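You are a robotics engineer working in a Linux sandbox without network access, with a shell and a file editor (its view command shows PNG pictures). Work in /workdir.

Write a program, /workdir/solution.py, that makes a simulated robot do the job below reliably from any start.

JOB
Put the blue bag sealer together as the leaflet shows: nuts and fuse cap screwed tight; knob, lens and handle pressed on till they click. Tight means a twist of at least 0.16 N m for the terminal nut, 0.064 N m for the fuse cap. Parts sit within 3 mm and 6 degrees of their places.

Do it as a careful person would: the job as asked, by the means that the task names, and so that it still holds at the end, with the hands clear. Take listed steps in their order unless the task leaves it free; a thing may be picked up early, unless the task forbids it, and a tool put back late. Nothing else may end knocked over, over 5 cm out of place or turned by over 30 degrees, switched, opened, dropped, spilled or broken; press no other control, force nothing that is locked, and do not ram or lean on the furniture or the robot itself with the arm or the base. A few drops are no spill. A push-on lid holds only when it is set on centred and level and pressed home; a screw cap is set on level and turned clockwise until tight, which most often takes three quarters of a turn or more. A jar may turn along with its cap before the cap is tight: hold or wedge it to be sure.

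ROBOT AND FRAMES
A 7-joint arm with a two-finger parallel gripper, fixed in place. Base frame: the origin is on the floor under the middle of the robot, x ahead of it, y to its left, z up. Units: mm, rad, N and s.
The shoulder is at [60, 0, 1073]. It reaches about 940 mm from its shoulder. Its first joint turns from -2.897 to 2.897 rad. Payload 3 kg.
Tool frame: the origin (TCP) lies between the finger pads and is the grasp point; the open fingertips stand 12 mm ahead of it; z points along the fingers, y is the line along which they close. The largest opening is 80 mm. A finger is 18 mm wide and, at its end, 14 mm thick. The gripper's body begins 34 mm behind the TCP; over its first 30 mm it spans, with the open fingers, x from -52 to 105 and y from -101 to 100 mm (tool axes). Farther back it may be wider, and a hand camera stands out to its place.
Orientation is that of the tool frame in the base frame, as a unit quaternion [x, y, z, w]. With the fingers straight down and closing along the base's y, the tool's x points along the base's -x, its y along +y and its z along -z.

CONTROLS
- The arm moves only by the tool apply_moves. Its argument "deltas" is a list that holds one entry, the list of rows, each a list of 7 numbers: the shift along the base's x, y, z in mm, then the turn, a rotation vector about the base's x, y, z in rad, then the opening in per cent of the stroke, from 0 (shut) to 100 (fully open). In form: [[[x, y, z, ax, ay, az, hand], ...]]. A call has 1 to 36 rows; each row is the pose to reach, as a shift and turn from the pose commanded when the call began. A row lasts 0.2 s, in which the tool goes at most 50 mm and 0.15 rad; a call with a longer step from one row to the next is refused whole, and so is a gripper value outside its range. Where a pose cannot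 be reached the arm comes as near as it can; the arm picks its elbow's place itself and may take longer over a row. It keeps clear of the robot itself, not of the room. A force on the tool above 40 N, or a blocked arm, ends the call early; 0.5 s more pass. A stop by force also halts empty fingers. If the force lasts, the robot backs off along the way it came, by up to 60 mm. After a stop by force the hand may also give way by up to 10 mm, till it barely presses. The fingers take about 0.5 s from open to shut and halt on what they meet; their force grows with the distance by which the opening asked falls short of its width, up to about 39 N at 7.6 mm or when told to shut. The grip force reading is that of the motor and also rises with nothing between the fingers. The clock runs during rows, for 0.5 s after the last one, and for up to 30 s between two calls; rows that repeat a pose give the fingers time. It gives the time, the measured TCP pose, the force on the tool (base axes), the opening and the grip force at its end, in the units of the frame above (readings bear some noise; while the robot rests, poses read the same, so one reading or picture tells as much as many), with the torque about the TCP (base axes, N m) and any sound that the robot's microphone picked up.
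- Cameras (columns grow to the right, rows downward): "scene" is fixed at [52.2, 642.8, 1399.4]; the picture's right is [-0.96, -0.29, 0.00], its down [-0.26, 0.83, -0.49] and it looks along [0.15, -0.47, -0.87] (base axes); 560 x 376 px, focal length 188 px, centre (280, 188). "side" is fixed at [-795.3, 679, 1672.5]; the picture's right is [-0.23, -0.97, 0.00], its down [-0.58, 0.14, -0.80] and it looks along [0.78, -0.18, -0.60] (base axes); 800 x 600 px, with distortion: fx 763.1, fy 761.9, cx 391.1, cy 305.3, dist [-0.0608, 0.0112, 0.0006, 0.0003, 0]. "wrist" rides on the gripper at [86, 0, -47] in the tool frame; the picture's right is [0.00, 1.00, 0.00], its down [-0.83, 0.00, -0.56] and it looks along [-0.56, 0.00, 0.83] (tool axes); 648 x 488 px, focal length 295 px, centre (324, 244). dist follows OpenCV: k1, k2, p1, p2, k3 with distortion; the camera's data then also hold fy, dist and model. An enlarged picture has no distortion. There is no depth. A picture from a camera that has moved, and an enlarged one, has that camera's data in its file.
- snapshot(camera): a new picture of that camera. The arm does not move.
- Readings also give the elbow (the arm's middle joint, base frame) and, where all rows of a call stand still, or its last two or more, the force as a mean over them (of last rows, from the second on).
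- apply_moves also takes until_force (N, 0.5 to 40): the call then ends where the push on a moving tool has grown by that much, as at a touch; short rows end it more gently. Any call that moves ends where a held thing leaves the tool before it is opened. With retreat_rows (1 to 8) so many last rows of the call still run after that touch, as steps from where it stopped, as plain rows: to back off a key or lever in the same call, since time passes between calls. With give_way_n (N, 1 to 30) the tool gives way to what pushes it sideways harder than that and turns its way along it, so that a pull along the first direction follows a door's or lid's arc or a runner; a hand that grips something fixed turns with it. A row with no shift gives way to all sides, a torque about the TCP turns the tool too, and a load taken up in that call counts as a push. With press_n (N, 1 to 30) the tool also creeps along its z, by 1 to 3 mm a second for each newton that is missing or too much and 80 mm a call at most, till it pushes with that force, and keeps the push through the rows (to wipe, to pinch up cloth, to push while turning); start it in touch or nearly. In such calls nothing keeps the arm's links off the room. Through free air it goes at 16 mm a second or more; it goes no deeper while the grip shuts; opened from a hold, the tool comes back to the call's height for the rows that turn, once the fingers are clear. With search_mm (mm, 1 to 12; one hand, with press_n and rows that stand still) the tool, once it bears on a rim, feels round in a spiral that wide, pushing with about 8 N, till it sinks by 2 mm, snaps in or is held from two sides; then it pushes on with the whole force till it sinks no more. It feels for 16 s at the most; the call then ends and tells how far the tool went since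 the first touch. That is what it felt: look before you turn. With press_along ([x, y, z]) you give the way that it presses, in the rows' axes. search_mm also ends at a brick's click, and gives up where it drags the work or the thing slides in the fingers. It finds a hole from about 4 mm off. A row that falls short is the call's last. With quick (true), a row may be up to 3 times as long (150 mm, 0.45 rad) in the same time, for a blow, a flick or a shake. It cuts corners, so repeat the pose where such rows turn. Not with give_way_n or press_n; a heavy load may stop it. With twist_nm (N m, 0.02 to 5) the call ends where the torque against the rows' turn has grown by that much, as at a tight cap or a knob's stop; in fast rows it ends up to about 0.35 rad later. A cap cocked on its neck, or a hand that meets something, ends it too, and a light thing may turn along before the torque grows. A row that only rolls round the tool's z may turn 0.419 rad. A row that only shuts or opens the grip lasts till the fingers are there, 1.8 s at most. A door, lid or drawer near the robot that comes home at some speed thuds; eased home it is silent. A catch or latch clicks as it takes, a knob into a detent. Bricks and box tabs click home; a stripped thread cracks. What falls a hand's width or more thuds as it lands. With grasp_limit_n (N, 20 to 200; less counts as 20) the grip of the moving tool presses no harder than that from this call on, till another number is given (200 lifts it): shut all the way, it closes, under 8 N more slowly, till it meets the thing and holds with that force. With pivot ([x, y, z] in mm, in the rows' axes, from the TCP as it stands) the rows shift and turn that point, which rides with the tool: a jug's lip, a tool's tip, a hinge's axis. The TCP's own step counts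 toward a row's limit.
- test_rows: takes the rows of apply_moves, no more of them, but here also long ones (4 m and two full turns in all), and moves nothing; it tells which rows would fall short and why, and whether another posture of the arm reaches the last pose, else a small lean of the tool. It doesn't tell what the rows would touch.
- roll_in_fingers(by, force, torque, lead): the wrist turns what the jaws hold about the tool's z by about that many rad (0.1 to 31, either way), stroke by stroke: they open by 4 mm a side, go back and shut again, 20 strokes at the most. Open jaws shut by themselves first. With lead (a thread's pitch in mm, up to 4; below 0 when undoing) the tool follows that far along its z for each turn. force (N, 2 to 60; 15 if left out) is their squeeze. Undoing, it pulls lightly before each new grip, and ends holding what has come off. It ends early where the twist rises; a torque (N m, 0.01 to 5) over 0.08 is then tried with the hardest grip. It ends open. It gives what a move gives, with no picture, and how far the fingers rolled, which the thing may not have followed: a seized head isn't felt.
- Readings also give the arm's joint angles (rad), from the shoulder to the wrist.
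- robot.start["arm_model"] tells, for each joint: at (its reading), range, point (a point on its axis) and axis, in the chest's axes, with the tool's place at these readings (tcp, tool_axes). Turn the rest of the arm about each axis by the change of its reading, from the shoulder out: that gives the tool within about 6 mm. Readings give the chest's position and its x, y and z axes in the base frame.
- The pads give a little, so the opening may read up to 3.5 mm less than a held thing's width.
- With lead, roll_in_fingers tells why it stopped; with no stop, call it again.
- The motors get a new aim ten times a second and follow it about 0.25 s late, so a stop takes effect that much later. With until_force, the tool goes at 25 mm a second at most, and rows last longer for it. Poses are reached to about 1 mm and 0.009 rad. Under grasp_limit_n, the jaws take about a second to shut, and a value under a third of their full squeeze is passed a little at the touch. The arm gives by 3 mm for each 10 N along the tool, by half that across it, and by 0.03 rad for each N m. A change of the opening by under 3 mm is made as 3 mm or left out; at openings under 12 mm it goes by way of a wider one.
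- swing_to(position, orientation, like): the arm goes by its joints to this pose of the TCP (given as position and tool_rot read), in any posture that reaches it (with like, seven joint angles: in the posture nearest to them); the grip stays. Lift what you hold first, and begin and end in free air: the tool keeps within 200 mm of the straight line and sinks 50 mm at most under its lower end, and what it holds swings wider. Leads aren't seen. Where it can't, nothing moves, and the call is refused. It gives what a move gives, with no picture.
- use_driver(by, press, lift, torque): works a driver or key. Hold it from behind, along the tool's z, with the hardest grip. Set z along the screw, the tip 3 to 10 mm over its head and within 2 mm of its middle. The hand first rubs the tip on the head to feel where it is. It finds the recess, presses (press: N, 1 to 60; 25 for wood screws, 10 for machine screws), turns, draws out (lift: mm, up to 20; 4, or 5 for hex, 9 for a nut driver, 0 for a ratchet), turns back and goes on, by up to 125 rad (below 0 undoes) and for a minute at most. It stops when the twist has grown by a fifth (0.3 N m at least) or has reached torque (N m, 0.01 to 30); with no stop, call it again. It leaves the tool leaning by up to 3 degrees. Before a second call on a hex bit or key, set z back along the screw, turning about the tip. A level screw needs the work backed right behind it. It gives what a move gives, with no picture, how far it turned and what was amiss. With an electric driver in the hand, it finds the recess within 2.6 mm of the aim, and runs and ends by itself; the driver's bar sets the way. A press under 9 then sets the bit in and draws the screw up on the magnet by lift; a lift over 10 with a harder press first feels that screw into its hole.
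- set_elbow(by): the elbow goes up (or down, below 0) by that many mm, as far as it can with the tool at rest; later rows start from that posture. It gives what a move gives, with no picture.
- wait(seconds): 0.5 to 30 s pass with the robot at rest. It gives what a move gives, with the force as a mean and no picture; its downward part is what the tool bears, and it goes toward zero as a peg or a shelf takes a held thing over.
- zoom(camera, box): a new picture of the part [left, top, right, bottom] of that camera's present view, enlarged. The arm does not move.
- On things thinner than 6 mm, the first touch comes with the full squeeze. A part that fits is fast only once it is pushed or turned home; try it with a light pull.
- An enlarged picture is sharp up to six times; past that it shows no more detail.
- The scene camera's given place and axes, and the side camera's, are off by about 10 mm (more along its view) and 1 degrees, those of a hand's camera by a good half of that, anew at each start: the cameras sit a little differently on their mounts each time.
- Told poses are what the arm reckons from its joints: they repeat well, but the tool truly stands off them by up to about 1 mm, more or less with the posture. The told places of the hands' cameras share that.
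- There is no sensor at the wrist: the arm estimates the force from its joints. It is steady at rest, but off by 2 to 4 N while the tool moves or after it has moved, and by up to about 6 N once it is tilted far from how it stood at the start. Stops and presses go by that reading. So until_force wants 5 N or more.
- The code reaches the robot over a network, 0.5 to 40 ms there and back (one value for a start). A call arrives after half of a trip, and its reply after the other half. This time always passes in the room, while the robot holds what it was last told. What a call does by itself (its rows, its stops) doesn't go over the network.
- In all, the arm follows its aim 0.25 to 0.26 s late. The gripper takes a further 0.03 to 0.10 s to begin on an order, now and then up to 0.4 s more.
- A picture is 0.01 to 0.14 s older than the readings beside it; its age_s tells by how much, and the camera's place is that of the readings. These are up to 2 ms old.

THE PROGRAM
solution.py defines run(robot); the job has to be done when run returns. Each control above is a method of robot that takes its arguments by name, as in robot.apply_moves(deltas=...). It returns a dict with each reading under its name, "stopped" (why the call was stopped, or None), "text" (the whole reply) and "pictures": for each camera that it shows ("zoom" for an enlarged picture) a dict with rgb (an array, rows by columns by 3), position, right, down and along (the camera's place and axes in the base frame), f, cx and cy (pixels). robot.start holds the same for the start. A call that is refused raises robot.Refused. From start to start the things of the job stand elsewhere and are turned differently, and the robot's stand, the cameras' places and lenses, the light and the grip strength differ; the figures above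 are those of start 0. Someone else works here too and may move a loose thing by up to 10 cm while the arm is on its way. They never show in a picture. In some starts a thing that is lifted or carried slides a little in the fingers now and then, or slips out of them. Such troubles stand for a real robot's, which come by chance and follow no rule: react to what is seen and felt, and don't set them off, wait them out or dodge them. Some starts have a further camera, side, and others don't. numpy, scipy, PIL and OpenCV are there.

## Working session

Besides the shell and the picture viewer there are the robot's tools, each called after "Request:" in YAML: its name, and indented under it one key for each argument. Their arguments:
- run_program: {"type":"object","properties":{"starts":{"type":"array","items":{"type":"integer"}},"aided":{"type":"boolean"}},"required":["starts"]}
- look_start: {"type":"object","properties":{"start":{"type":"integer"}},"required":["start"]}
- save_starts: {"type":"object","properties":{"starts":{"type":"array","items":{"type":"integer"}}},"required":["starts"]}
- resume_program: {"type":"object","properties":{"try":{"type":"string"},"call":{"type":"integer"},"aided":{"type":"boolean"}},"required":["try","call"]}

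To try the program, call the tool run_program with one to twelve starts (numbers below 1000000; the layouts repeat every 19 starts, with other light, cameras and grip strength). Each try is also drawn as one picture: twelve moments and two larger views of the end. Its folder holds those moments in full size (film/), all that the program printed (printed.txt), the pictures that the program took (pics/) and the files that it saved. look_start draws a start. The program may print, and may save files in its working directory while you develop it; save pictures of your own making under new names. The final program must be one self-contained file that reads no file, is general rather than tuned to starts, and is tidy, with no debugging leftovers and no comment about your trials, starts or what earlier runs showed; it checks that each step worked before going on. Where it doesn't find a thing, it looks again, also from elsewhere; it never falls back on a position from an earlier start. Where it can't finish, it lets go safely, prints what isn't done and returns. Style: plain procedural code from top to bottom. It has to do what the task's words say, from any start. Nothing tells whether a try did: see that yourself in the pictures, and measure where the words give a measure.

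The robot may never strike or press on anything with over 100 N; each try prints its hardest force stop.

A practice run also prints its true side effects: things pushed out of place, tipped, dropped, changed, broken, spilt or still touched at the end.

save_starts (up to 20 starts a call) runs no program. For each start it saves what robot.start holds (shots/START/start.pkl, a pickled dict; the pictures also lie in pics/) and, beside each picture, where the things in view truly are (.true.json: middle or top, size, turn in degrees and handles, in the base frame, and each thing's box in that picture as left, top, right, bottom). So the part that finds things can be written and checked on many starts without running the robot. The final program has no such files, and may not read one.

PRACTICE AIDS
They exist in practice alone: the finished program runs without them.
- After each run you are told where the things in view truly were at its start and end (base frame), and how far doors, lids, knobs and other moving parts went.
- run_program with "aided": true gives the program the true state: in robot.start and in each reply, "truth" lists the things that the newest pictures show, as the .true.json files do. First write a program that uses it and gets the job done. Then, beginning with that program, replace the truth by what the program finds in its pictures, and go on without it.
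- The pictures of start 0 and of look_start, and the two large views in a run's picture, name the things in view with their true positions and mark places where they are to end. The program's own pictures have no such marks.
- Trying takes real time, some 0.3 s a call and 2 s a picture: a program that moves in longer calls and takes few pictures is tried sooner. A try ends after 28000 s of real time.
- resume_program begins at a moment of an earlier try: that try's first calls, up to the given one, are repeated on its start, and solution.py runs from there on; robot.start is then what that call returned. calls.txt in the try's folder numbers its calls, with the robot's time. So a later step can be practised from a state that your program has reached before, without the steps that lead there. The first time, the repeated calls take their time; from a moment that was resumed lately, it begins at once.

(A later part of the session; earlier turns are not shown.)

```bash
cd /workdir && cat src/70_fitting.py src/80_main.py dev/common.py dev/skip.py build.sh ed.py rep.py show.py
```

```text
# ---------------------------------------------------------------- fitting a part

FORWARD = np.array([0.0, -1.0, 0.0])

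# The side that each part comes from, its distance from its seat where it is lined up, and how near it has to come
# to where the hand stops to have found its way in.
APPROACHES = {
    "bar": (UP, 24, 3), "element": (UP, 17, 2.5), "nut": (UP, 14, 8.5), "cover": (UP, 13, 3),
    "rail": (UP, 16, 2), "fuse": (UP, 22, 4.5), "cap": (UP, 29, 5.5), "knob": (UP, 15, 6.5),
    "lens": (UP, 14, 6.5), "arm": (UP, 45, 3.5), "pin": (FORWARD, 61, 2), "handle": (UP, 14, 4.5),
}

# How low over a strip's seat the fingertips can go; the strip settles the rest of the way when it is let go.
FLOORS = {"bar": 0.8, "element": 1.0, "cover": 0.0, "rail": 10.6}

# Threads: their pitch and the twist that they are turned to, a little over the one asked for.
THREADS = {"nut": (1.0, 0.19), "cap": (1.5, 0.085)}
CLICKING = ("knob", "lens", "handle")


def stop_distance(part, held):
    """How far from its seat the held part is where the hand stops."""
    return max(-0.5, FLOORS.get(part["name"], -np.inf) - apply(inverse(held), FINGERTIP * UP)[2])


def hand_for(job, part, offset):
    """The hand's pose that has the held part at the offset from its seat (in the case's axes)."""
    return shifted(seat_for(job, part, job["held"]), job["case"][:3, :3] @ offset) @ inverse(job["held"])


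def off_seat(job, part, T):
    """How far a pose of the part is from its seat, in the case's axes."""
    return apply(inverse(job["case"] @ part["seat"]), T[:3, 3])


def see_work(job, part):
    """Looks at the held part and at the case; returns whether each of them shows."""
    view = take_view(job)
    held = see_held(job, part, view)
    in_hand = [(SHAPES[part["name"]], view["tool"] @ job["held"])]
    case = see_case(job, view, in_hand)
    if part["name"] == "handle" and case:
        arm = named(job, "arm")
        arm["pose"], _ = fit(SHAPES["arm"], arm["pose"], [view], (0.3, 1, 0.3, 0.001, 0.001, 0.007), screens=in_hand)
    return held, case


def seat_shift(job, part):
    """How far the tab for the handle stands off its place, since the arm has some play on its pin."""
    if part["name"] != "handle":
        return np.zeros(3)
    return off_seat(job, part, named(job, "arm")["pose"] @ pose((TAB_X, 0, 0))) * (1, 1, 0)


def line_up(job, part, offset):
    """Brings the held part, by sight, to the offset from its seat. Returns whether it is still held."""
    for _ in range(4):
        move(job, hand_for(job, part, offset + seat_shift(job, part)), pace=10, until_force=2 * TOUCH)
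        if not see_work(job, part)[0]:
            return False
        error = inverse(tool_pose(job)) @ hand_for(job, part, offset + seat_shift(job, part))
        if np.linalg.norm(error[:3, 3]) < 0.8 and np.linalg.norm(turn_of(error)) < 0.008:
            break
    return True


def carry(job, part):
    """Lifts the gripped part and carries it to above its seat. Returns whether it is still held."""
    move(job, clear_with_load(job, part, tool_pose(job), obstacles(job, part)), pace=6)
    if not see_held(job, part, take_view(job)):
        return False
    side, hover, _ = APPROACHES[part["name"]]
    for _ in range(3):
        if not transport(job, part, hand_for(job, part, side * hover)):
            return False
        held, case = see_work(job, part)
        if case or not held:
            return held
        look_for_case(job)
    raise Trouble("the sealer's case does not show clearly")


def set_on(job, part):
    """Lines the held part up and feels it into its place. Returns whether it went in."""
    side, hover, inside = APPROACHES[part["name"]]
    across = np.array([(1, 0, 0), np.cross(side, (1, 0, 0))])
    for dither in np.array([(0, 0), (0, 0), (0, 0.8), (0, -0.8), (0.8, 0), (-0.8, 0)]) @ across:
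        if not line_up(job, part, side * hover + dither):
            return False
        stop = stop_distance(part, job["held"])
        feel_way(job, hand_for(job, part, side * stop + dither + seat_shift(job, part)), 2.5)
        see_held(job, part, take_view(job))
        if not holding(job) or off_seat(job, part, tool_pose(job) @ job["held"]) @ side < stop + inside:
            return holding(job)
    move(job, hand_for(job, part, side * hover), pace=10)
    return False


def see_at_seat(job, part):
    """Looks for the part on or just over its seat. Returns how far it is from sitting right, in mm."""
    view, shape = take_view(job), SHAPES[part["name"]]
    if not see_case(job, view, [(shape, job["case"] @ part["seat"])]):
        return None
    seat, screens = job["case"] @ part["seat"], screens_for(job, part)
    tilts = np.outer(np.linspace(-0.12, 0.12, 13), (0, 1, 0))
    perched = scan(shape, raised(seat, 8), [view], (6, 6, 10), 1.5, tilts, screens)
    T, share = fit_near_or_far(shape, seat, perched, view, (2, 2, 2, 0.01, 0.02, 0.02 * bool(PERIODS[part["name"]])), screens)
    part["pose"] = T if share > 0.5 else None
    points = outline(shape, np.full(3, 1e3), 9)[0]
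    return np.linalg.norm(apply(T, points) - apply(seat, points), axis=1).max() if share > 0.5 else np.inf


def wring(job, part):
    """Gives the part two last strokes with a hard grip, which end with the fingers slipping on it."""
    start = hand_pose(tool_pose(job)[:3, 3], yaw_of(job["case"]) + np.pi / 2 + 0.9)
    for _ in range(2):
        move(job, start)
        set_opening(job, 0, grasp_limit_n=38)
        stay(job, 3)
        move(job, start @ pose(turn=(0, 0, 1.5)), turn_pace=0.1)
        set_opening(job, GRIPS[part["name"]][0] + ROOM, grasp_limit_n=200)


def screw_tight(job, part):
    """Turns the part down its thread. Returns whether it is down and has stood the twist twice."""
    pitch, twist = THREADS[part["name"]]
    wrung = False
    for _ in range(7):
        rolled = command(job, "roll_in_fingers", by=3.0 if wrung else 5 * np.pi, force=20, torque=twist, lead=pitch)
        job["opening"] = 100 * rolled["width"] / STROKE
        move(job, hand_pose(tool_pose(job)[:3, 3], yaw_of(job["case"]) + np.pi / 2 + 0.3))
        if see_at_seat(job, part) is None or part["pose"] is None or not on_its_post(job, part):
            return False
        height = max(0.0, off_seat(job, part, part["pose"])[2])
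        place = apply(job["case"] @ part["seat"], np.add(GRIPS[part["name"]][1], height * UP))
        move(job, hand_pose(place, heading_of(tool_pose(job))), pace=3, until_force=TOUCH)
        if height < 1.2 and (rolled["stopped"] or wrung):
            wring(job, part)
            if wrung:
                return True
            wrung = True
    return False


def push_till_click(job, forces):
    """Pushes down with each of the forces in turn; returns whether a click was heard."""
    start = tool_pose(job)
    for force in forces:
        move(job, raised(tool_pose(job), -3 - 0.3 * force), pace=0.6, until_force=force)
        clicked = any(word in job["reading"]["text"] for word in ("snap", "click"))
        move(job, start, pace=3)
        if clicked:
            return True
    return False


def press_home(job, part):
    """Presses the part on, first in the fingers and then with their tips. Returns whether it clicked."""
    top = apply(tool_pose(job) @ job["held"], (0, 0, FACES[part["name"]][1]))
    clicked = push_till_click(job, (16, 25))
    if not clicked:
        let_go(job)
        set_opening(job, 0)
        feel_way(job, hand_pose(top + (FINGERTIP - 3) * UP, heading_of(tool_pose(job))), 3)
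        clicked = push_till_click(job, (25, 34))
    elif part["name"] == "handle":
        for _ in range(2):
            see_work(job, part)
            move(job, hand_for(job, part, 0.5 * UP), pace=1, until_force=TOUCH)
    return clicked


def inspect(job, part):
    """Looks down at the part's seat with open fingers; returns whether the part sits there."""
    for _ in range(2):
        heading = yaw_of(job["case"]) + part["heading"]
        travel(job, hand_pose(apply(job["case"] @ part["seat"], GRIPS[part["name"]][1]) + 50 * UP, heading))
        gap = see_at_seat(job, part)
        if gap is not None:
            return gap < 2.6
        look_for_case(job)
    raise Trouble("the sealer's case does not show clearly")


def on_its_post(job, part):
    """Whether a part that is screwed or pressed on stands where only that is left to do."""
    x, y, z = off_seat(job, part, part["pose"]) - seat_shift(job, part)
    return part["name"] in (*THREADS, *CLICKING) and np.hypot(x, y) < 3 and z < APPROACHES[part["name"]][2] + 0.5


def fit_part(job, part):
    """Fetches the part and fits it, trying again when it is lost or does not sit right."""
    fast, job["bumps"] = part["name"] not in (*THREADS, *CLICKING), []
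    for _ in range(8):
        if part["pose"] is None:
            look_for(job, part)
        if not grip_part(job, part):
            continue
        if not (on_its_post(job, part) or carry(job, part) and set_on(job, part)):
            put_back(job, part)
            continue
        if not fast and tool_pose(job)[2, 2] < -0.998:
            fast = screw_tight(job, part) if part["name"] in THREADS else press_home(job, part)
        let_go(job)
        if inspect(job, part) and fast:
            part["done"] = True
            return
    raise Trouble(f"the {part['label']} does not sit right")


# ---------------------------------------------------------------- the job

ALONG, ACROSS = np.pi, np.pi / 2

# The leaflet's steps: the part, its name in words, its seat in the case's frame and the hand's heading there.
STEPS = [
    ("bar", "insulating bar", (STRIP_X, STRIP_Y, DECK), ALONG),
    ("element", "heating element", (STRIP_X, STRIP_Y, DECK + 8), ALONG),
    ("nut", "terminal nut by the hinge", (STUD_X[0], STRIP_Y, DECK + 9), ACROSS),
    ("nut", "terminal nut at the free end", (STUD_X[1], STRIP_Y, DECK + 9), ACROSS),
    ("cover", "strip cover", (STRIP_X, STRIP_Y, DECK + 1), ALONG),
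    ("rail", "back clamp rail", (STRIP_X, RAIL_Y[0] + 0.5, DECK), ALONG),
    ("rail", "front clamp rail", (STRIP_X, RAIL_Y[1] - 0.5, DECK), ALONG),
    ("fuse", "fuse", (FUSE_X, CONTROL_Y, DECK), ACROSS),
    ("cap", "fuse cap", (FUSE_X, CONTROL_Y, DECK + 8.5), ACROSS),
    ("knob", "timer knob", (TIMER_X, CONTROL_Y, DECK + 2), ACROSS),
    ("lens", "lamp lens", (LAMP_X, CONTROL_Y, DECK + 1.5), ACROSS),
    ("arm", "pressure arm", (0, STRIP_Y, HINGE_Z - 25), ALONG),
    ("pin", "hinge pin", (HINGE_X, STRIP_Y - 30.2, HINGE_Z), ACROSS),
    ("handle", "handle", (TAB_X, STRIP_Y, HINGE_Z + 10), ALONG),
]


def new_job(robot):
    job = {"robot": robot, "reading": robot.start, "opening": 100.0, "case": None, "held": None, "bumps": []}
    job["mount"] = job["told_mount"] = inverse(tool_pose(job)) @ told_camera(robot.start["pictures"]["wrist"])
    job["parts"] = [{"name": name, "label": label, "seat": pose(seat), "heading": heading}
                    for name, label, seat, heading in STEPS]
    job["things"] = [{"name": name} for name in ("tray", "rack", "stand")] + job["parts"]
    for thing in job["things"]:
        thing.update(pose=None, done=False, missed=[])
    return job


def clear_away(job):
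    """Puts back what is still held and lifts the hand clear."""
    if job["held"] is not None:
        put_back(job, next(part for part in job["parts"] if not part["done"]))
    if job["case"] is not None:
        move(job, at_height(job, tool_pose(job), TRAVEL_HEIGHT + 60))


def run(robot):
    job = new_job(robot)
    try:
        survey(job)
        for part in job["parts"]:
            fit_part(job, part)
    except (Trouble, robot.Refused) as trouble:
        print(f"Stopped: {trouble}.")
    clear_away(job)
    missing = [part["label"] for part in job["parts"] if not part["done"]]
    print("Not fitted: " + ", ".join(missing) + "." if missing else "The sealer is put together.")


# ======== DEV ========
import pickle,time,os,sys,traceback,re
np.set_printoptions(suppress=True,linewidth=200,precision=1)
NAME={'blue sealer case':'case','insulating bar':'bar','heating element':'element','clamp rail':'rail','strip cover':'cover','ceramic fuse':'fuse','blue pressure arm':'arm','hinge pin':'pin','terminal nut':'nut','fuse cap':'cap','timer knob':'knob','lamp lens':'lens','arm handle':'handle','knob tray':'tray'}
DEV=dict(n=0,views=[],fits=[],job=None,truth=None,log=open('dev.txt','w'),base=0,t0=time.time())
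def say(*a,**k): print(*a,file=DEV['log'],flush=True,**k)
class Spy:
    def __init__(s,r): s.r=r; s.start=r.start; s.Refused=r.Refused
    def __getattr__(s,k):
        f=getattr(s.r,k)
        def g(**a):
            o=f(**a); DEV['n']+=1
            if DEV['n']>1400 or time.time()-DEV['t0']>DEV.get('limit',2400): raise RuntimeError('dev guard')
            if o.get('truth') is not None: DEV['truth']=o['truth']
            if k not in('snapshot','zoom'):
                opt={x:y for x,y in a.items() if x!='deltas'}
                txt=[l for l in o['text'].split('\n') if not l.split(':')[0].strip() in('t','position','tool_rot','wrist_force','ft_torque','width','finger_force','joint angles','elbow','mean force','chest position','chest axes',"joints allow a turn about the tool's z of",'truth','','stops so far')]
                if k!='apply_moves' or o['stopped'] or txt or DEV.get('all'):
                    j=DEV['job']; p=apply(inverse(j['case']),o['position']) if j and j.get('case') is not None and 'position' in o else ''
                    t=' '.join(txt).replace("the force on the tool changed by as much as was asked; the commanded pose now lies on the row's line, as far along as the tool got",'touch')
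                    say('  #%d'%DEV['n'],k[:5],opt,p,'F',o.get('wrist_force'),'w',o.get('width'),'|',t[:420])
            return o
        return g
_take=take_view
def take_view(job):
    v=_take(job); v['n']=DEV['n']; DEV['last']=v
    w={k:x for k,x in v.items() if k not in('tones','colours','free','rgb')}; w['rgb']=cv2.imencode('.jpg',v['rgb'],[1,95,cv2.IMWRITE_JPEG_SAMPLING_FACTOR,cv2.IMWRITE_JPEG_SAMPLING_FACTOR_444])[1].tobytes(); w['truth']=DEV['truth']; DEV['views'].append(w)
    return v
_fit=fit
def fit(shape,start,views,*a,**k):
    T,q=_fit(shape,start,views,*a,**k)
    nm=[n for n in SHAPES if SHAPES[n] is shape]
    DEV['fits'].append((nm[0] if nm else '?',T,q,[v['n'] for v in views],[([n for n in SHAPES if SHAPES[n] is s][0],P) for s,P in k.get('screens',())],sys._getframe(3 if sys._getframe(1).f_code.co_name=='<listcomp>' else 1).f_code.co_name))
    return T,q
def rel(T,ref):
    if T is None or ref is None: return 'None'
    D=inverse(ref)@T; return '%s %s'%(D[:3,3],(turn_of(D)*1000).round(0).astype(int))
def shares(k): return ' '.join('%.2f'%f[2] for f in DEV['fits'][k:])
def truth(job,*names):
    tr=DEV['truth']
    if tr is None: return
    for t in tr:
        if NAME.get(t['name']) in names:
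            say('   TRUE',t['name'],apply(inverse(job['case']),t['centre']),'yaw',round(t['yaw']-np.degrees(yaw_of(job['case']))),'tilt',t['tilt'],np.array(t['foot_top_z'])-702)
def save_state(job,tag):
    if not os.path.exists('overview.pkl'): pickle.dump([{k:x for k,x in v.items() if k not in('tones','colours','free')} for v in job['overview']],open('overview.pkl','wb'))
    pickle.dump({k:v for k,v in job.items() if k not in('robot','reading','overview')},open('state_%s.pkl'%tag,'wb')); say('== state',tag,'after call',DEV['n'],'t',job['reading']['t'],'real',int(time.time()-DEV['t0']))
def dump():
    pickle.dump(dict(views=DEV['views'],fits=DEV['fits'],job={k:v for k,v in DEV['job'].items() if k not in('robot','reading','overview')}),open('log.pkl','wb'))
def resume(robot,path,call=0):
    robot=Spy(robot); job=pickle.load(open('/workdir/runs/'+path,'rb')); job.update(robot=robot,reading=robot.start); DEV['job']=job; DEV['n']=call
    job['overview']=pickle.load(open('/workdir/runs/'+path.split('/')[0]+'/overview.pkl','rb'))
    for v in job['overview']: v.update(tones=tones_of(v['rgb']),colours=colours_of(v['rgb']))
    set_mount(job['overview'],job['mount']); return job
def wrapf(name,before=None,after=None):
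    f=globals()[name]
    def g(job,*a,**k):
        c=before(job,*a) if before else None
        k0=len(DEV['fits']); r=f(job,*a,**k)
        if after: after(job,r,c,k0,*a)
        return r
    globals()[name]=g
wrapf('see_held',lambda j,*a:j['held'].copy(),lambda j,r,c,k,p,v:say('   held#%d'%v['n'],r,shares(k),rel(j['held'],c),'w',j['reading']['width']))
wrapf('see_case',lambda j,*a:j['case'].copy(),lambda j,r,c,k,v,*a:say('   case#%d'%v['n'],r,shares(k),rel(j['case'],c)))
wrapf('look_closely',lambda j,p,v:p['pose'].copy(),lambda j,r,c,k,p,v:say('   look#%d'%v[-1]['n'],r,shares(k),rel(p['pose'],c),'at',rel(p['pose'],j['case'])))
wrapf('grip_part',None,lambda j,r,c,k,p:say('  grip',r,'w',j['reading']['width'],'force',j['reading']['finger_force'],'at',rel(tool_pose(j),j['case']).split(']')[0],'heading %.2f'%wrap(heading_of(tool_pose(j))-yaw_of(j['case'])),'wrist %.2f'%wrist_angle(tool_pose(j))))
wrapf('inspect',None,lambda j,r,c,k,p:(say('  INSPECT',p['name'],r,shares(k),rel(p['pose'],j['case']@p['seat'])),truth(j,p['name'])))
wrapf('see_at_seat',None,lambda j,r,c,k,p:say('   seat#%d'%DEV['n'],None if r is None else round(r,1),shares(k),rel(p['pose'],j['case']@p['seat'])))
wrapf('choose_grip',lambda j,p:time.time(),lambda j,r,c,k,p:say('   choice',r[0][:3,3],'lean/roll %.2f %.2f'%(np.arcsin(r[0][2,0]),np.arcsin(r[0][2,1])),'gap %.1f'%clearance(p['pose']@r[0],min(80,r[2]+ROOM),obstacles(j,p)),'%.1fs'%(time.time()-c)))
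wrapf('transport',lambda j,p,t:time.time(),lambda j,r,c,k,p,t:say('   transport',r,apply(inverse(j['case']),tool_pose(j)[:3,3]),'%.1fs'%(time.time()-c)))
wrapf('set_on',None,lambda j,r,c,k,p:say('  set_on',r,off_seat(j,p,tool_pose(j)@j['held'])))
wrapf('look_for',lambda j,p:say('  !! LOOK_FOR',p['label']),lambda j,r,c,k,p:(say('  found',rel(p['pose'],j['case'])),truth(j,p['name'])))
wrapf('look_for_case',lambda j:say('  !! LOOK_FOR_CASE'))
wrapf('spot_loose_things',None,lambda j,r,c,k,v:say('  spotted',[(t['name'],None if t['pose'] is None else (*apply(inverse(j['case']),t['pose'][:3,3]).round().astype(int).tolist(),round(float(wrap(yaw_of(t['pose'])-yaw_of(j['case']))),2))) for t in j['things'] if not t['done']]))
wrapf('fit_part',lambda j,p:(save_state(j,str([q is p for q in j['parts']].index(True))),say('##',p['label'])))
_new=new_job
def new_job(robot):
    DEV['job']=_new(Spy(robot)); return DEV['job']
_run=run
def run(robot):
    try: _run(robot)
    except Exception: say(traceback.format_exc()); raise
    finally: dump()

def run(robot):
    job=new_job(robot); groups=[0,0,0,0,0,0,0,1,1,2,3,4,4,4]; dead=set()
    try:
        survey(job)
        for g,part in zip(groups,job['parts']):
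            if g in dead: continue
            try: fit_part(job,part)
            except Trouble as t:
                say('TROUBLE',t); print('TROUBLE',t); dead.add(g)
                if job['held'] is not None: put_back(job,part)
        clear_away(job); say('END',[p['label'] for p in job['parts'] if not p['done']],'real',int(time.time()-DEV['t0']))
    except Exception: say(traceback.format_exc())
    finally: dump()
#!/bin/bash
# usage: build.sh [dev files]  -> solution.py
cd /workdir; cat $(ls src/*.py | sort) "$@" > solution.py; python3 -m py_compile solution.py
def sub(path, old, new):
    s=open(path).read(); assert s.count(old)==1,(path,old,s.count(old)); open(path,'w').write(s.replace(old,new))
def between(path, a, b, new):
    s=open(path).read(); i=s.index(a); j=s.index(b,i) if b else len(s); open(path,'w').write(s[:i]+new+s[j:])
import sys,re,glob
# usage: rep.py RUN  -> only the unusual lines of each start
for d in sorted(glob.glob('/workdir/runs/%s_start*'%sys.argv[1]),key=lambda d:int(d.split('start')[-1])):
    try: L=open(d+'/dev.txt').read().split('\n')
    except: print(d,'no log'); continue
    print('=====',d.split('/')[-1]); head=None; out=[]; show=0
    for l in L:
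        if l.startswith('## '): head=l[3:]; continue
        odd=re.search(r'!!|False|left the|passed its limit|out of reach|TROUBLE|END|Error|blocked|thud|crack|TURN|NUDGE',l) and 'case#' not in l and 'grip False' not in l or (show and ('TRUE' in l or 'found' in l))
        m=re.match(r'\s+held#\d+ True \S+ \S+ \[([^\]]*)\] \[([^\]]*)\]',l)
        if m and (max(abs(float(x)) for x in m[1].split())>2.2 or max(abs(float(x)) for x in m[2].split())>40): odd=True
        if 'grip False' in l: odd=True
        if 'LOOK_FOR ' in l or 'INSPECT' in l and 'False' in l: show=1
        elif 'TRUE' not in l and 'found' not in l and 'spotted' not in l and 'case#' not in l and 'search' not in l: show=0
        if odd:
            l=re.sub(r'\s+',' ',l).replace('; the commanded pose is now the measured one','').replace("{'until_force': 8.0}",'uf')
            out.append((head,l[:125]))
    last=None; n=0; cap=int(sys.argv[2]) if len(sys.argv)>2 else 7
    for h,l in out:
        if h!=last: n=0; print(' ##',h); last=h
        n+=1
        if n<=cap or 'END' in l or 'TROUBLE' in l: print('  ',l)
import sys,pickle,cv2,numpy as np,glob
exec(''.join(open(f).read() for f in sorted(glob.glob('/workdir/src/*.py'))))
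from mont import mont
def load(run):
    L=pickle.load(open('/workdir/runs/%s/log.pkl'%run,'rb')); V={}
    for v in L['views']:
        v['rgb']=cv2.imdecode(np.frombuffer(v['rgb'],np.uint8),1); V[v['n']]=v
    L['V']=V; return L
def full(L,n):
    v=L['V'][n]
    if 'tones' not in v:
        v['tones']=tones_of(v['rgb']); v['colours']=colours_of(v['rgb']); set_mount([v],L['job']['mount'])
    return v
def draw(v,items,crop=None,size=640):
    pts=[seen_edges(v,SHAPES[n],T,1.0,sc)['pixels'] for n,T,sc in items]
    H,W=v['rgb'].shape[:2]; x0,y0,x1,y1=0,0,W,H
    if crop and len(pts) and len(pts[-1]):
        c=(pts[-1].min(0)+pts[-1].max(0))/2; h=max(45,(pts[-1].max(0)-pts[-1].min(0)).max()/2+15)
        x0,y0=int(max(0,c[0]-h*1.33)),int(max(0,c[1]-h)); x1,y1=int(min(W,c[0]+h*1.33)),int(min(H,c[1]+h))
    s=min(size/(x1-x0),size*.753/(y1-y0)); im=cv2.resize(v['rgb'][y0:y1,x0:x1],None,fx=s,fy=s,interpolation=cv2.INTER_CUBIC)
    for k,p in enumerate(pts):
        for q in (p+.5-(x0,y0))*s: cv2.circle(im,(int(q[0]),int(q[1])),0 if s<1.5 else 1,[(0,255,0),(255,0,255),(255,255,0),(0,255,255)][k%4],-1)
    cv2.putText(im,str(v['n']),(5,18),0,.6,(255,255,0),2); return im
if __name__=='__main__':
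    L=load(sys.argv[1]); out=[]
    for a in sys.argv[2:]:
        n,*nm=a.split(':'); v=full(L,int(n))
        F=[f for f in L['fits'] if f[3][-1]==int(n) and f[0]!='?' and (not nm or f[0]==nm[0])][-3:]
        print(n,[(f[0],round(f[2],2),f[5]) for f in F])
        out.append(draw(v,[(f[0],f[1],[(SHAPES[s],P) for s,P in f[4]]) for f in F],bool(nm)))
    mont(out,cols=2)
```

```bash
cd /workdir && ./py rep.py 020 4 | cut -c1-170 | head -150; ls runs | tail -12; nproc
```

```text
===== 020_start5
 ## insulating bar
    grip False w 80.0 force 0.0 at [-287.1 -145.3 69. heading -3.11 wrist 0.28
    grip False w 79.5 force 0.0 at [-306.7 -146.1 69. heading -3.11 wrist 0.25
    grip False w 80.0 force 0.0 at [-328.6 -146.6 68.7 heading -3.11 wrist 0.22
    grip False w 80.0 force 0.0 at [-248. -144.4 69.4 heading -3.11 wrist 0.36
   TROUBLE the insulating bar does not sit right
 ## lamp lens
    #210 apply {} [ 327. -127.7 45. ] F [-0.2, 0.2, 0.8] w 19.0 | stopped in row 11: the force on the tool passed its limit at 4
    transport False [ 327. -127.7 45. ] 6.6s
    !! LOOK_FOR lamp lens
    !! LOOK_FOR_CASE
   TROUBLE the lamp lens does not sit right
 ## pressure arm
    INSPECT arm False 0.84 0.84 0.80 0.86 [-0.8 0.4 -2.4] [-2 16 3]
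    TRUE blue pressure arm [ 1.1 12.2 91.2] yaw 0 tilt 1 [ 65. 117.]
    INSPECT arm False 0.83 0.82 0.82 0.83 [-0.7 0.9 -2.6] [ 0 16 5]
    TRUE blue pressure arm [ 1. 12.3 91.4] yaw 0 tilt 1 [ 65. 117.]
   TROUBLE the pressure arm does not sit right
   END ['insulating bar', 'heating element', 'terminal nut by the hinge', 'terminal nut at the free end', 'strip cover', 'back c
===== 020_start7
 ## insulating bar
    grip False w 80.2 force 0.1 at [-329.4 -169.1 68.7 heading 3.08 wrist -0.00
    grip False w 80.2 force 0.0 at [-349.7 -167.1 68.8 heading 3.08 wrist -0.02
    grip False w 80.2 force 0.0 at [-370. -165.5 68.1 heading 3.08 wrist -0.04
    grip False w 80.2 force 0.0 at [-289.8 -171.7 68.6 heading 3.08 wrist 0.04
 ## terminal nut by the hinge
    #127 apply {} [ 244.3 -123.3 42.1] F [1.5, -1.2, -1.6] w 0.0 | stopped in row 12: the held thing left the tool
    transport False [ 244.3 -123.3 42.1] 3.6s
    !! LOOK_FOR terminal nut by the hinge
    found [ 290. -155.6 4.3] [0 0 0]
 ## terminal nut at the free end
    held#221 False 0.33 0.37 [0. 0. 0.] [0 0 0] w 24.3
 ## strip cover
    held#295 True 0.51 0.51 [ 0.5 0.2 -2.2] [ 0 -43 -6] w 27.7
 ## fuse
    look#354 False 0.10 0.10 None at None
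    grip False w 79.8 force 0.2 at [ 426.3 -147.2 169.1 heading 1.86 wrist 0.06
    !! LOOK_FOR fuse
    found [349.4 -38.9 17.1] [ 0 0 -8]
   TROUBLE the fuse is not in sight
 ## timer knob
    !! LOOK_FOR timer knob
   TROUBLE the timer knob is not in sight
 ## lamp lens
    !! LOOK_FOR lamp lens
   TROUBLE the lamp lens is not in sight
 ## pressure arm
    held#486 True 0.52 0.71 [-4.5 -0. 2.3] [ 0 126 1] w 35.7
    INSPECT arm False 0.67 0.67 0.45 0.62 [-4.3 1. 7. ] [-2 68 1]
    TRUE blue pressure arm [-0.7 12.1 96.4] yaw 0 tilt 2 [ 70. 124.]
    held#524 True 0.55 0.75 [-4.8 0.1 3.1] [ 0 142 -1] w 35.7
   TROUBLE the pressure arm does not sit right
   END ['fuse', 'fuse cap', 'timer knob', 'lamp lens', 'pressure arm', 'hinge pin', 'handle'] real 1598
===== 020_start8
 ## insulating bar
    grip False w 79.9 force 0.1 at [-307.7 -123.9 70.2 heading -3.10 wrist 0.19
    grip False w 79.9 force 0.1 at [-327.1 -125.2 65.8 heading -3.10 wrist 0.17
    grip False w 79.9 force 0.0 at [-347.8 -125.7 70.1 heading -3.10 wrist 0.14
    grip False w 79.7 force 0.0 at [-267.4 -122.4 69.8 heading -3.10 wrist 0.25
   TROUBLE the insulating bar does not sit right
 ## fuse
    held#109 True 0.64 0.79 [ 0.5 -1.2 2.4] [27 18 0] w 5.3
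 ## pressure arm
    grip False w 79.4 force 0.0 at [ 45.1 -125.8 76.6 heading -3.06 wrist 0.81
    grip False w 79.7 force 0.0 at [ 44.1 -123.4 76.6 heading -3.05 wrist 0.82
    grip False w 79.7 force 0.0 at [ 44.6 -122.5 76.9 heading -3.04 wrist 0.83
    grip False w 79.7 force 0.1 at [ 42.9 -120.7 75.7 heading -3.04 wrist 0.82
   TROUBLE the pressure arm does not sit right
   END ['insulating bar', 'heating element', 'terminal nut by the hinge', 'terminal nut at the free end', 'strip cover', 'back c
===== 020_start9
 ## insulating bar
    grip False w 79.9 force 0.0 at [-335.5 -139.8 69.7 heading 3.08 wrist 0.10
    grip False w 79.5 force 0.1 at [-354.5 -138.1 68.7 heading 3.08 wrist 0.08
    grip False w 79.5 force 0.0 at [-375.6 -136.7 68.8 heading 3.08 wrist 0.05
    grip False w 79.9 force 0.0 at [-294.9 -142.2 68.8 heading 3.07 wrist 0.14
 ## pressure arm
    INSPECT arm False 0.70 0.69 0.53 0.52 [3.4 0.5 4.5] [ -1 -23 -3]
    TRUE blue pressure arm [ 0.5 12.5 93.2] yaw 0 tilt 0 [ 70. 116.]
    held#508 True 0.64 0.66 [-1. -0. 0.5] [ 1 57 0] w 35.9
    INSPECT arm False 0.71 0.70 0.50 0.54 None
 ## hinge pin
    held#595 False 0.33 0.33 [ 0. -0. 0.] [0 0 0] w 14.1
    INSPECT pin False 0.76 0.76 0.43 0.42 None
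    TRUE hinge pin [-137.3 9.7 95.1] yaw 0 tilt 90 [ 85. 105.]
    !! LOOK_FOR hinge pin
   TROUBLE the hinge pin is not in sight
   END ['hinge pin', 'handle'] real 1532
===== 020_start10
 ## insulating bar
    grip False w 80.0 force 0.0 at [-301.4 -129. 69.4 heading 3.14 wrist 0.08
    grip False w 80.0 force 0.1 at [-320.2 -129.8 70.4 heading -3.14 wrist 0.07
    grip False w 80.0 force 0.0 at [-340.9 -129.9 69.7 heading -3.14 wrist 0.04
    grip False w 80.0 force 0.1 at [-261.6 -129.9 70.5 heading 3.14 wrist 0.14
   TROUBLE the insulating bar does not sit right
 ## pressure arm
    INSPECT arm False 0.84 0.84 0.74 0.53 [ 1.4 -0.4 -2. ] [-1 20 0]
    TRUE blue pressure arm [-1.1 11.9 90.4] yaw 0 tilt 1 [ 65. 117.]
    INSPECT arm False 0.46 0.62 0.59 0.60 [ 2.5 -0.7 0.9] [ 0 36 1]
    TRUE blue pressure arm [ 9.6 11.2 94.4] yaw 0 tilt 3 [ 65. 125.]
   TROUBLE the pressure arm is not in sight
   END ['insulating bar', 'heating element', 'terminal nut by the hinge', 'terminal nut at the free end', 'strip cover', 'back c
===== 020_start11
 ## insulating bar
    grip False w 80.0 force 0.1 at [-315.8 -95.2 69.5 heading -3.08 wrist 0.17
    grip False w 80.0 force 0.1 at [-336. -97.3 69.5 heading -3.09 wrist 0.14
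    grip False w 80.0 force 0.1 at [-355.1 -98.2 69.4 heading -3.09 wrist 0.11
    grip False w 80.0 force 0.0 at [-276.2 -95.2 69.8 heading -3.08 wrist 0.23
 ## front clamp rail
    held#308 True 0.59 0.81 [-0.4 -0.2 -3.9] [ 1 -71 4] w 12.0
 ## pressure arm
    grip False w 80.0 force 0.0 at [ 34. -117. 76.5 heading 3.13 wrist 0.82
    grip False w 80.0 force 0.0 at [ 32.7 -114.3 76.8 heading -3.14 wrist 0.83
    grip False w 79.5 force 0.0 at [ 32.2 -112.2 77.4 heading -3.13 wrist 0.83
    grip False w 80.0 force 0.0 at [ 32.7 -109.9 78.1 heading -3.13 wrist 0.84
   TROUBLE the pressure arm does not sit right
   END ['pressure arm', 'hinge pin', 'handle'] real 1376
===== 020_start12
 ## insulating bar
    grip False w 80.0 force 0.0 at [-310.1 -165.4 69.9 heading -3.12 wrist 0.12
    grip False w 79.4 force 0.0 at [-330.5 -166.9 69.3 heading -3.12 wrist 0.09
    grip False w 79.7 force 0.0 at [-349.8 -166. 69.6 heading -3.12 wrist 0.07
    grip False w 79.7 force 0.1 at [-270.9 -165.7 69.6 heading -3.12 wrist 0.16
   TROUBLE the insulating bar does not sit right
 ## fuse
    held#116 True 0.50 0.58 [-1.7 7.7 -5. ] [-29 -8 0] w 5.4
 ## pressure arm
    grip False w 79.4 force 0.0 at [ 1.7 -110.1 77. heading 0.08 wrist -2.43
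    grip False w 80.0 force 0.2 at [ 0.8 -108. 77.6 heading 0.08 wrist -2.44
    grip False w 80.0 force 0.0 at [ 1. -105.7 98.1 heading 0.07 wrist -2.45
    grip False w 80.0 force 0.0 at [ 22.9 -105.4 76.1 heading 0.07 wrist -2.40
   TROUBLE the pressure arm does not sit right
   END ['insulating bar', 'heating element', 'terminal nut by the hinge', 'terminal nut at the free end', 'strip cover', 'back c
===== 020_start13
 ## insulating bar
    grip False w 80.0 force 0.1 at [-308.4 -149.8 69.3 heading 3.05 wrist -0.01
    grip False w 80.0 force 0.1 at [-329.1 -147.2 68.5 heading 3.05 wrist -0.03
    grip False w 79.8 force 0.1 at [-348.4 -145.9 69.2 heading 3.05 wrist -0.06
    grip False w 79.6 force 0.0 at [-268.5 -153. 69. heading 3.05 wrist 0.05
   TROUBLE the insulating bar does not sit right
 ## pressure arm
    INSPECT arm False 0.79 0.79 0.76 0.59 [ 0.4 0.4 -1.9] [ 1 13 1]
    TRUE blue pressure arm [ 0.6 13.2 90.4] yaw 0 tilt 1 [ 65. 117.]
    INSPECT arm False 0.77 0.77 0.69 0.56 [ 2. -0.8 -1.6] [ 2 16 1]
    TRUE blue pressure arm [ 0.8 11.7 90.1] yaw 0 tilt 1 [ 65. 117.]
   TROUBLE the pressure arm does not sit right
   END ['insulating bar', 'heating element', 'terminal nut by the hinge', 'terminal nut at the free end', 'strip cover', 'back c
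===== 020_start16
 ## insulating bar
    grip False w 79.7 force 0.1 at [-348.2 -160.4 69.3 heading 3.04 wrist 0.02
019_start8
019_start9
020_start10
020_start11
020_start12
020_start13
020_start16
020_start18
020_start5
020_start7
020_start8
020_start9
2
```

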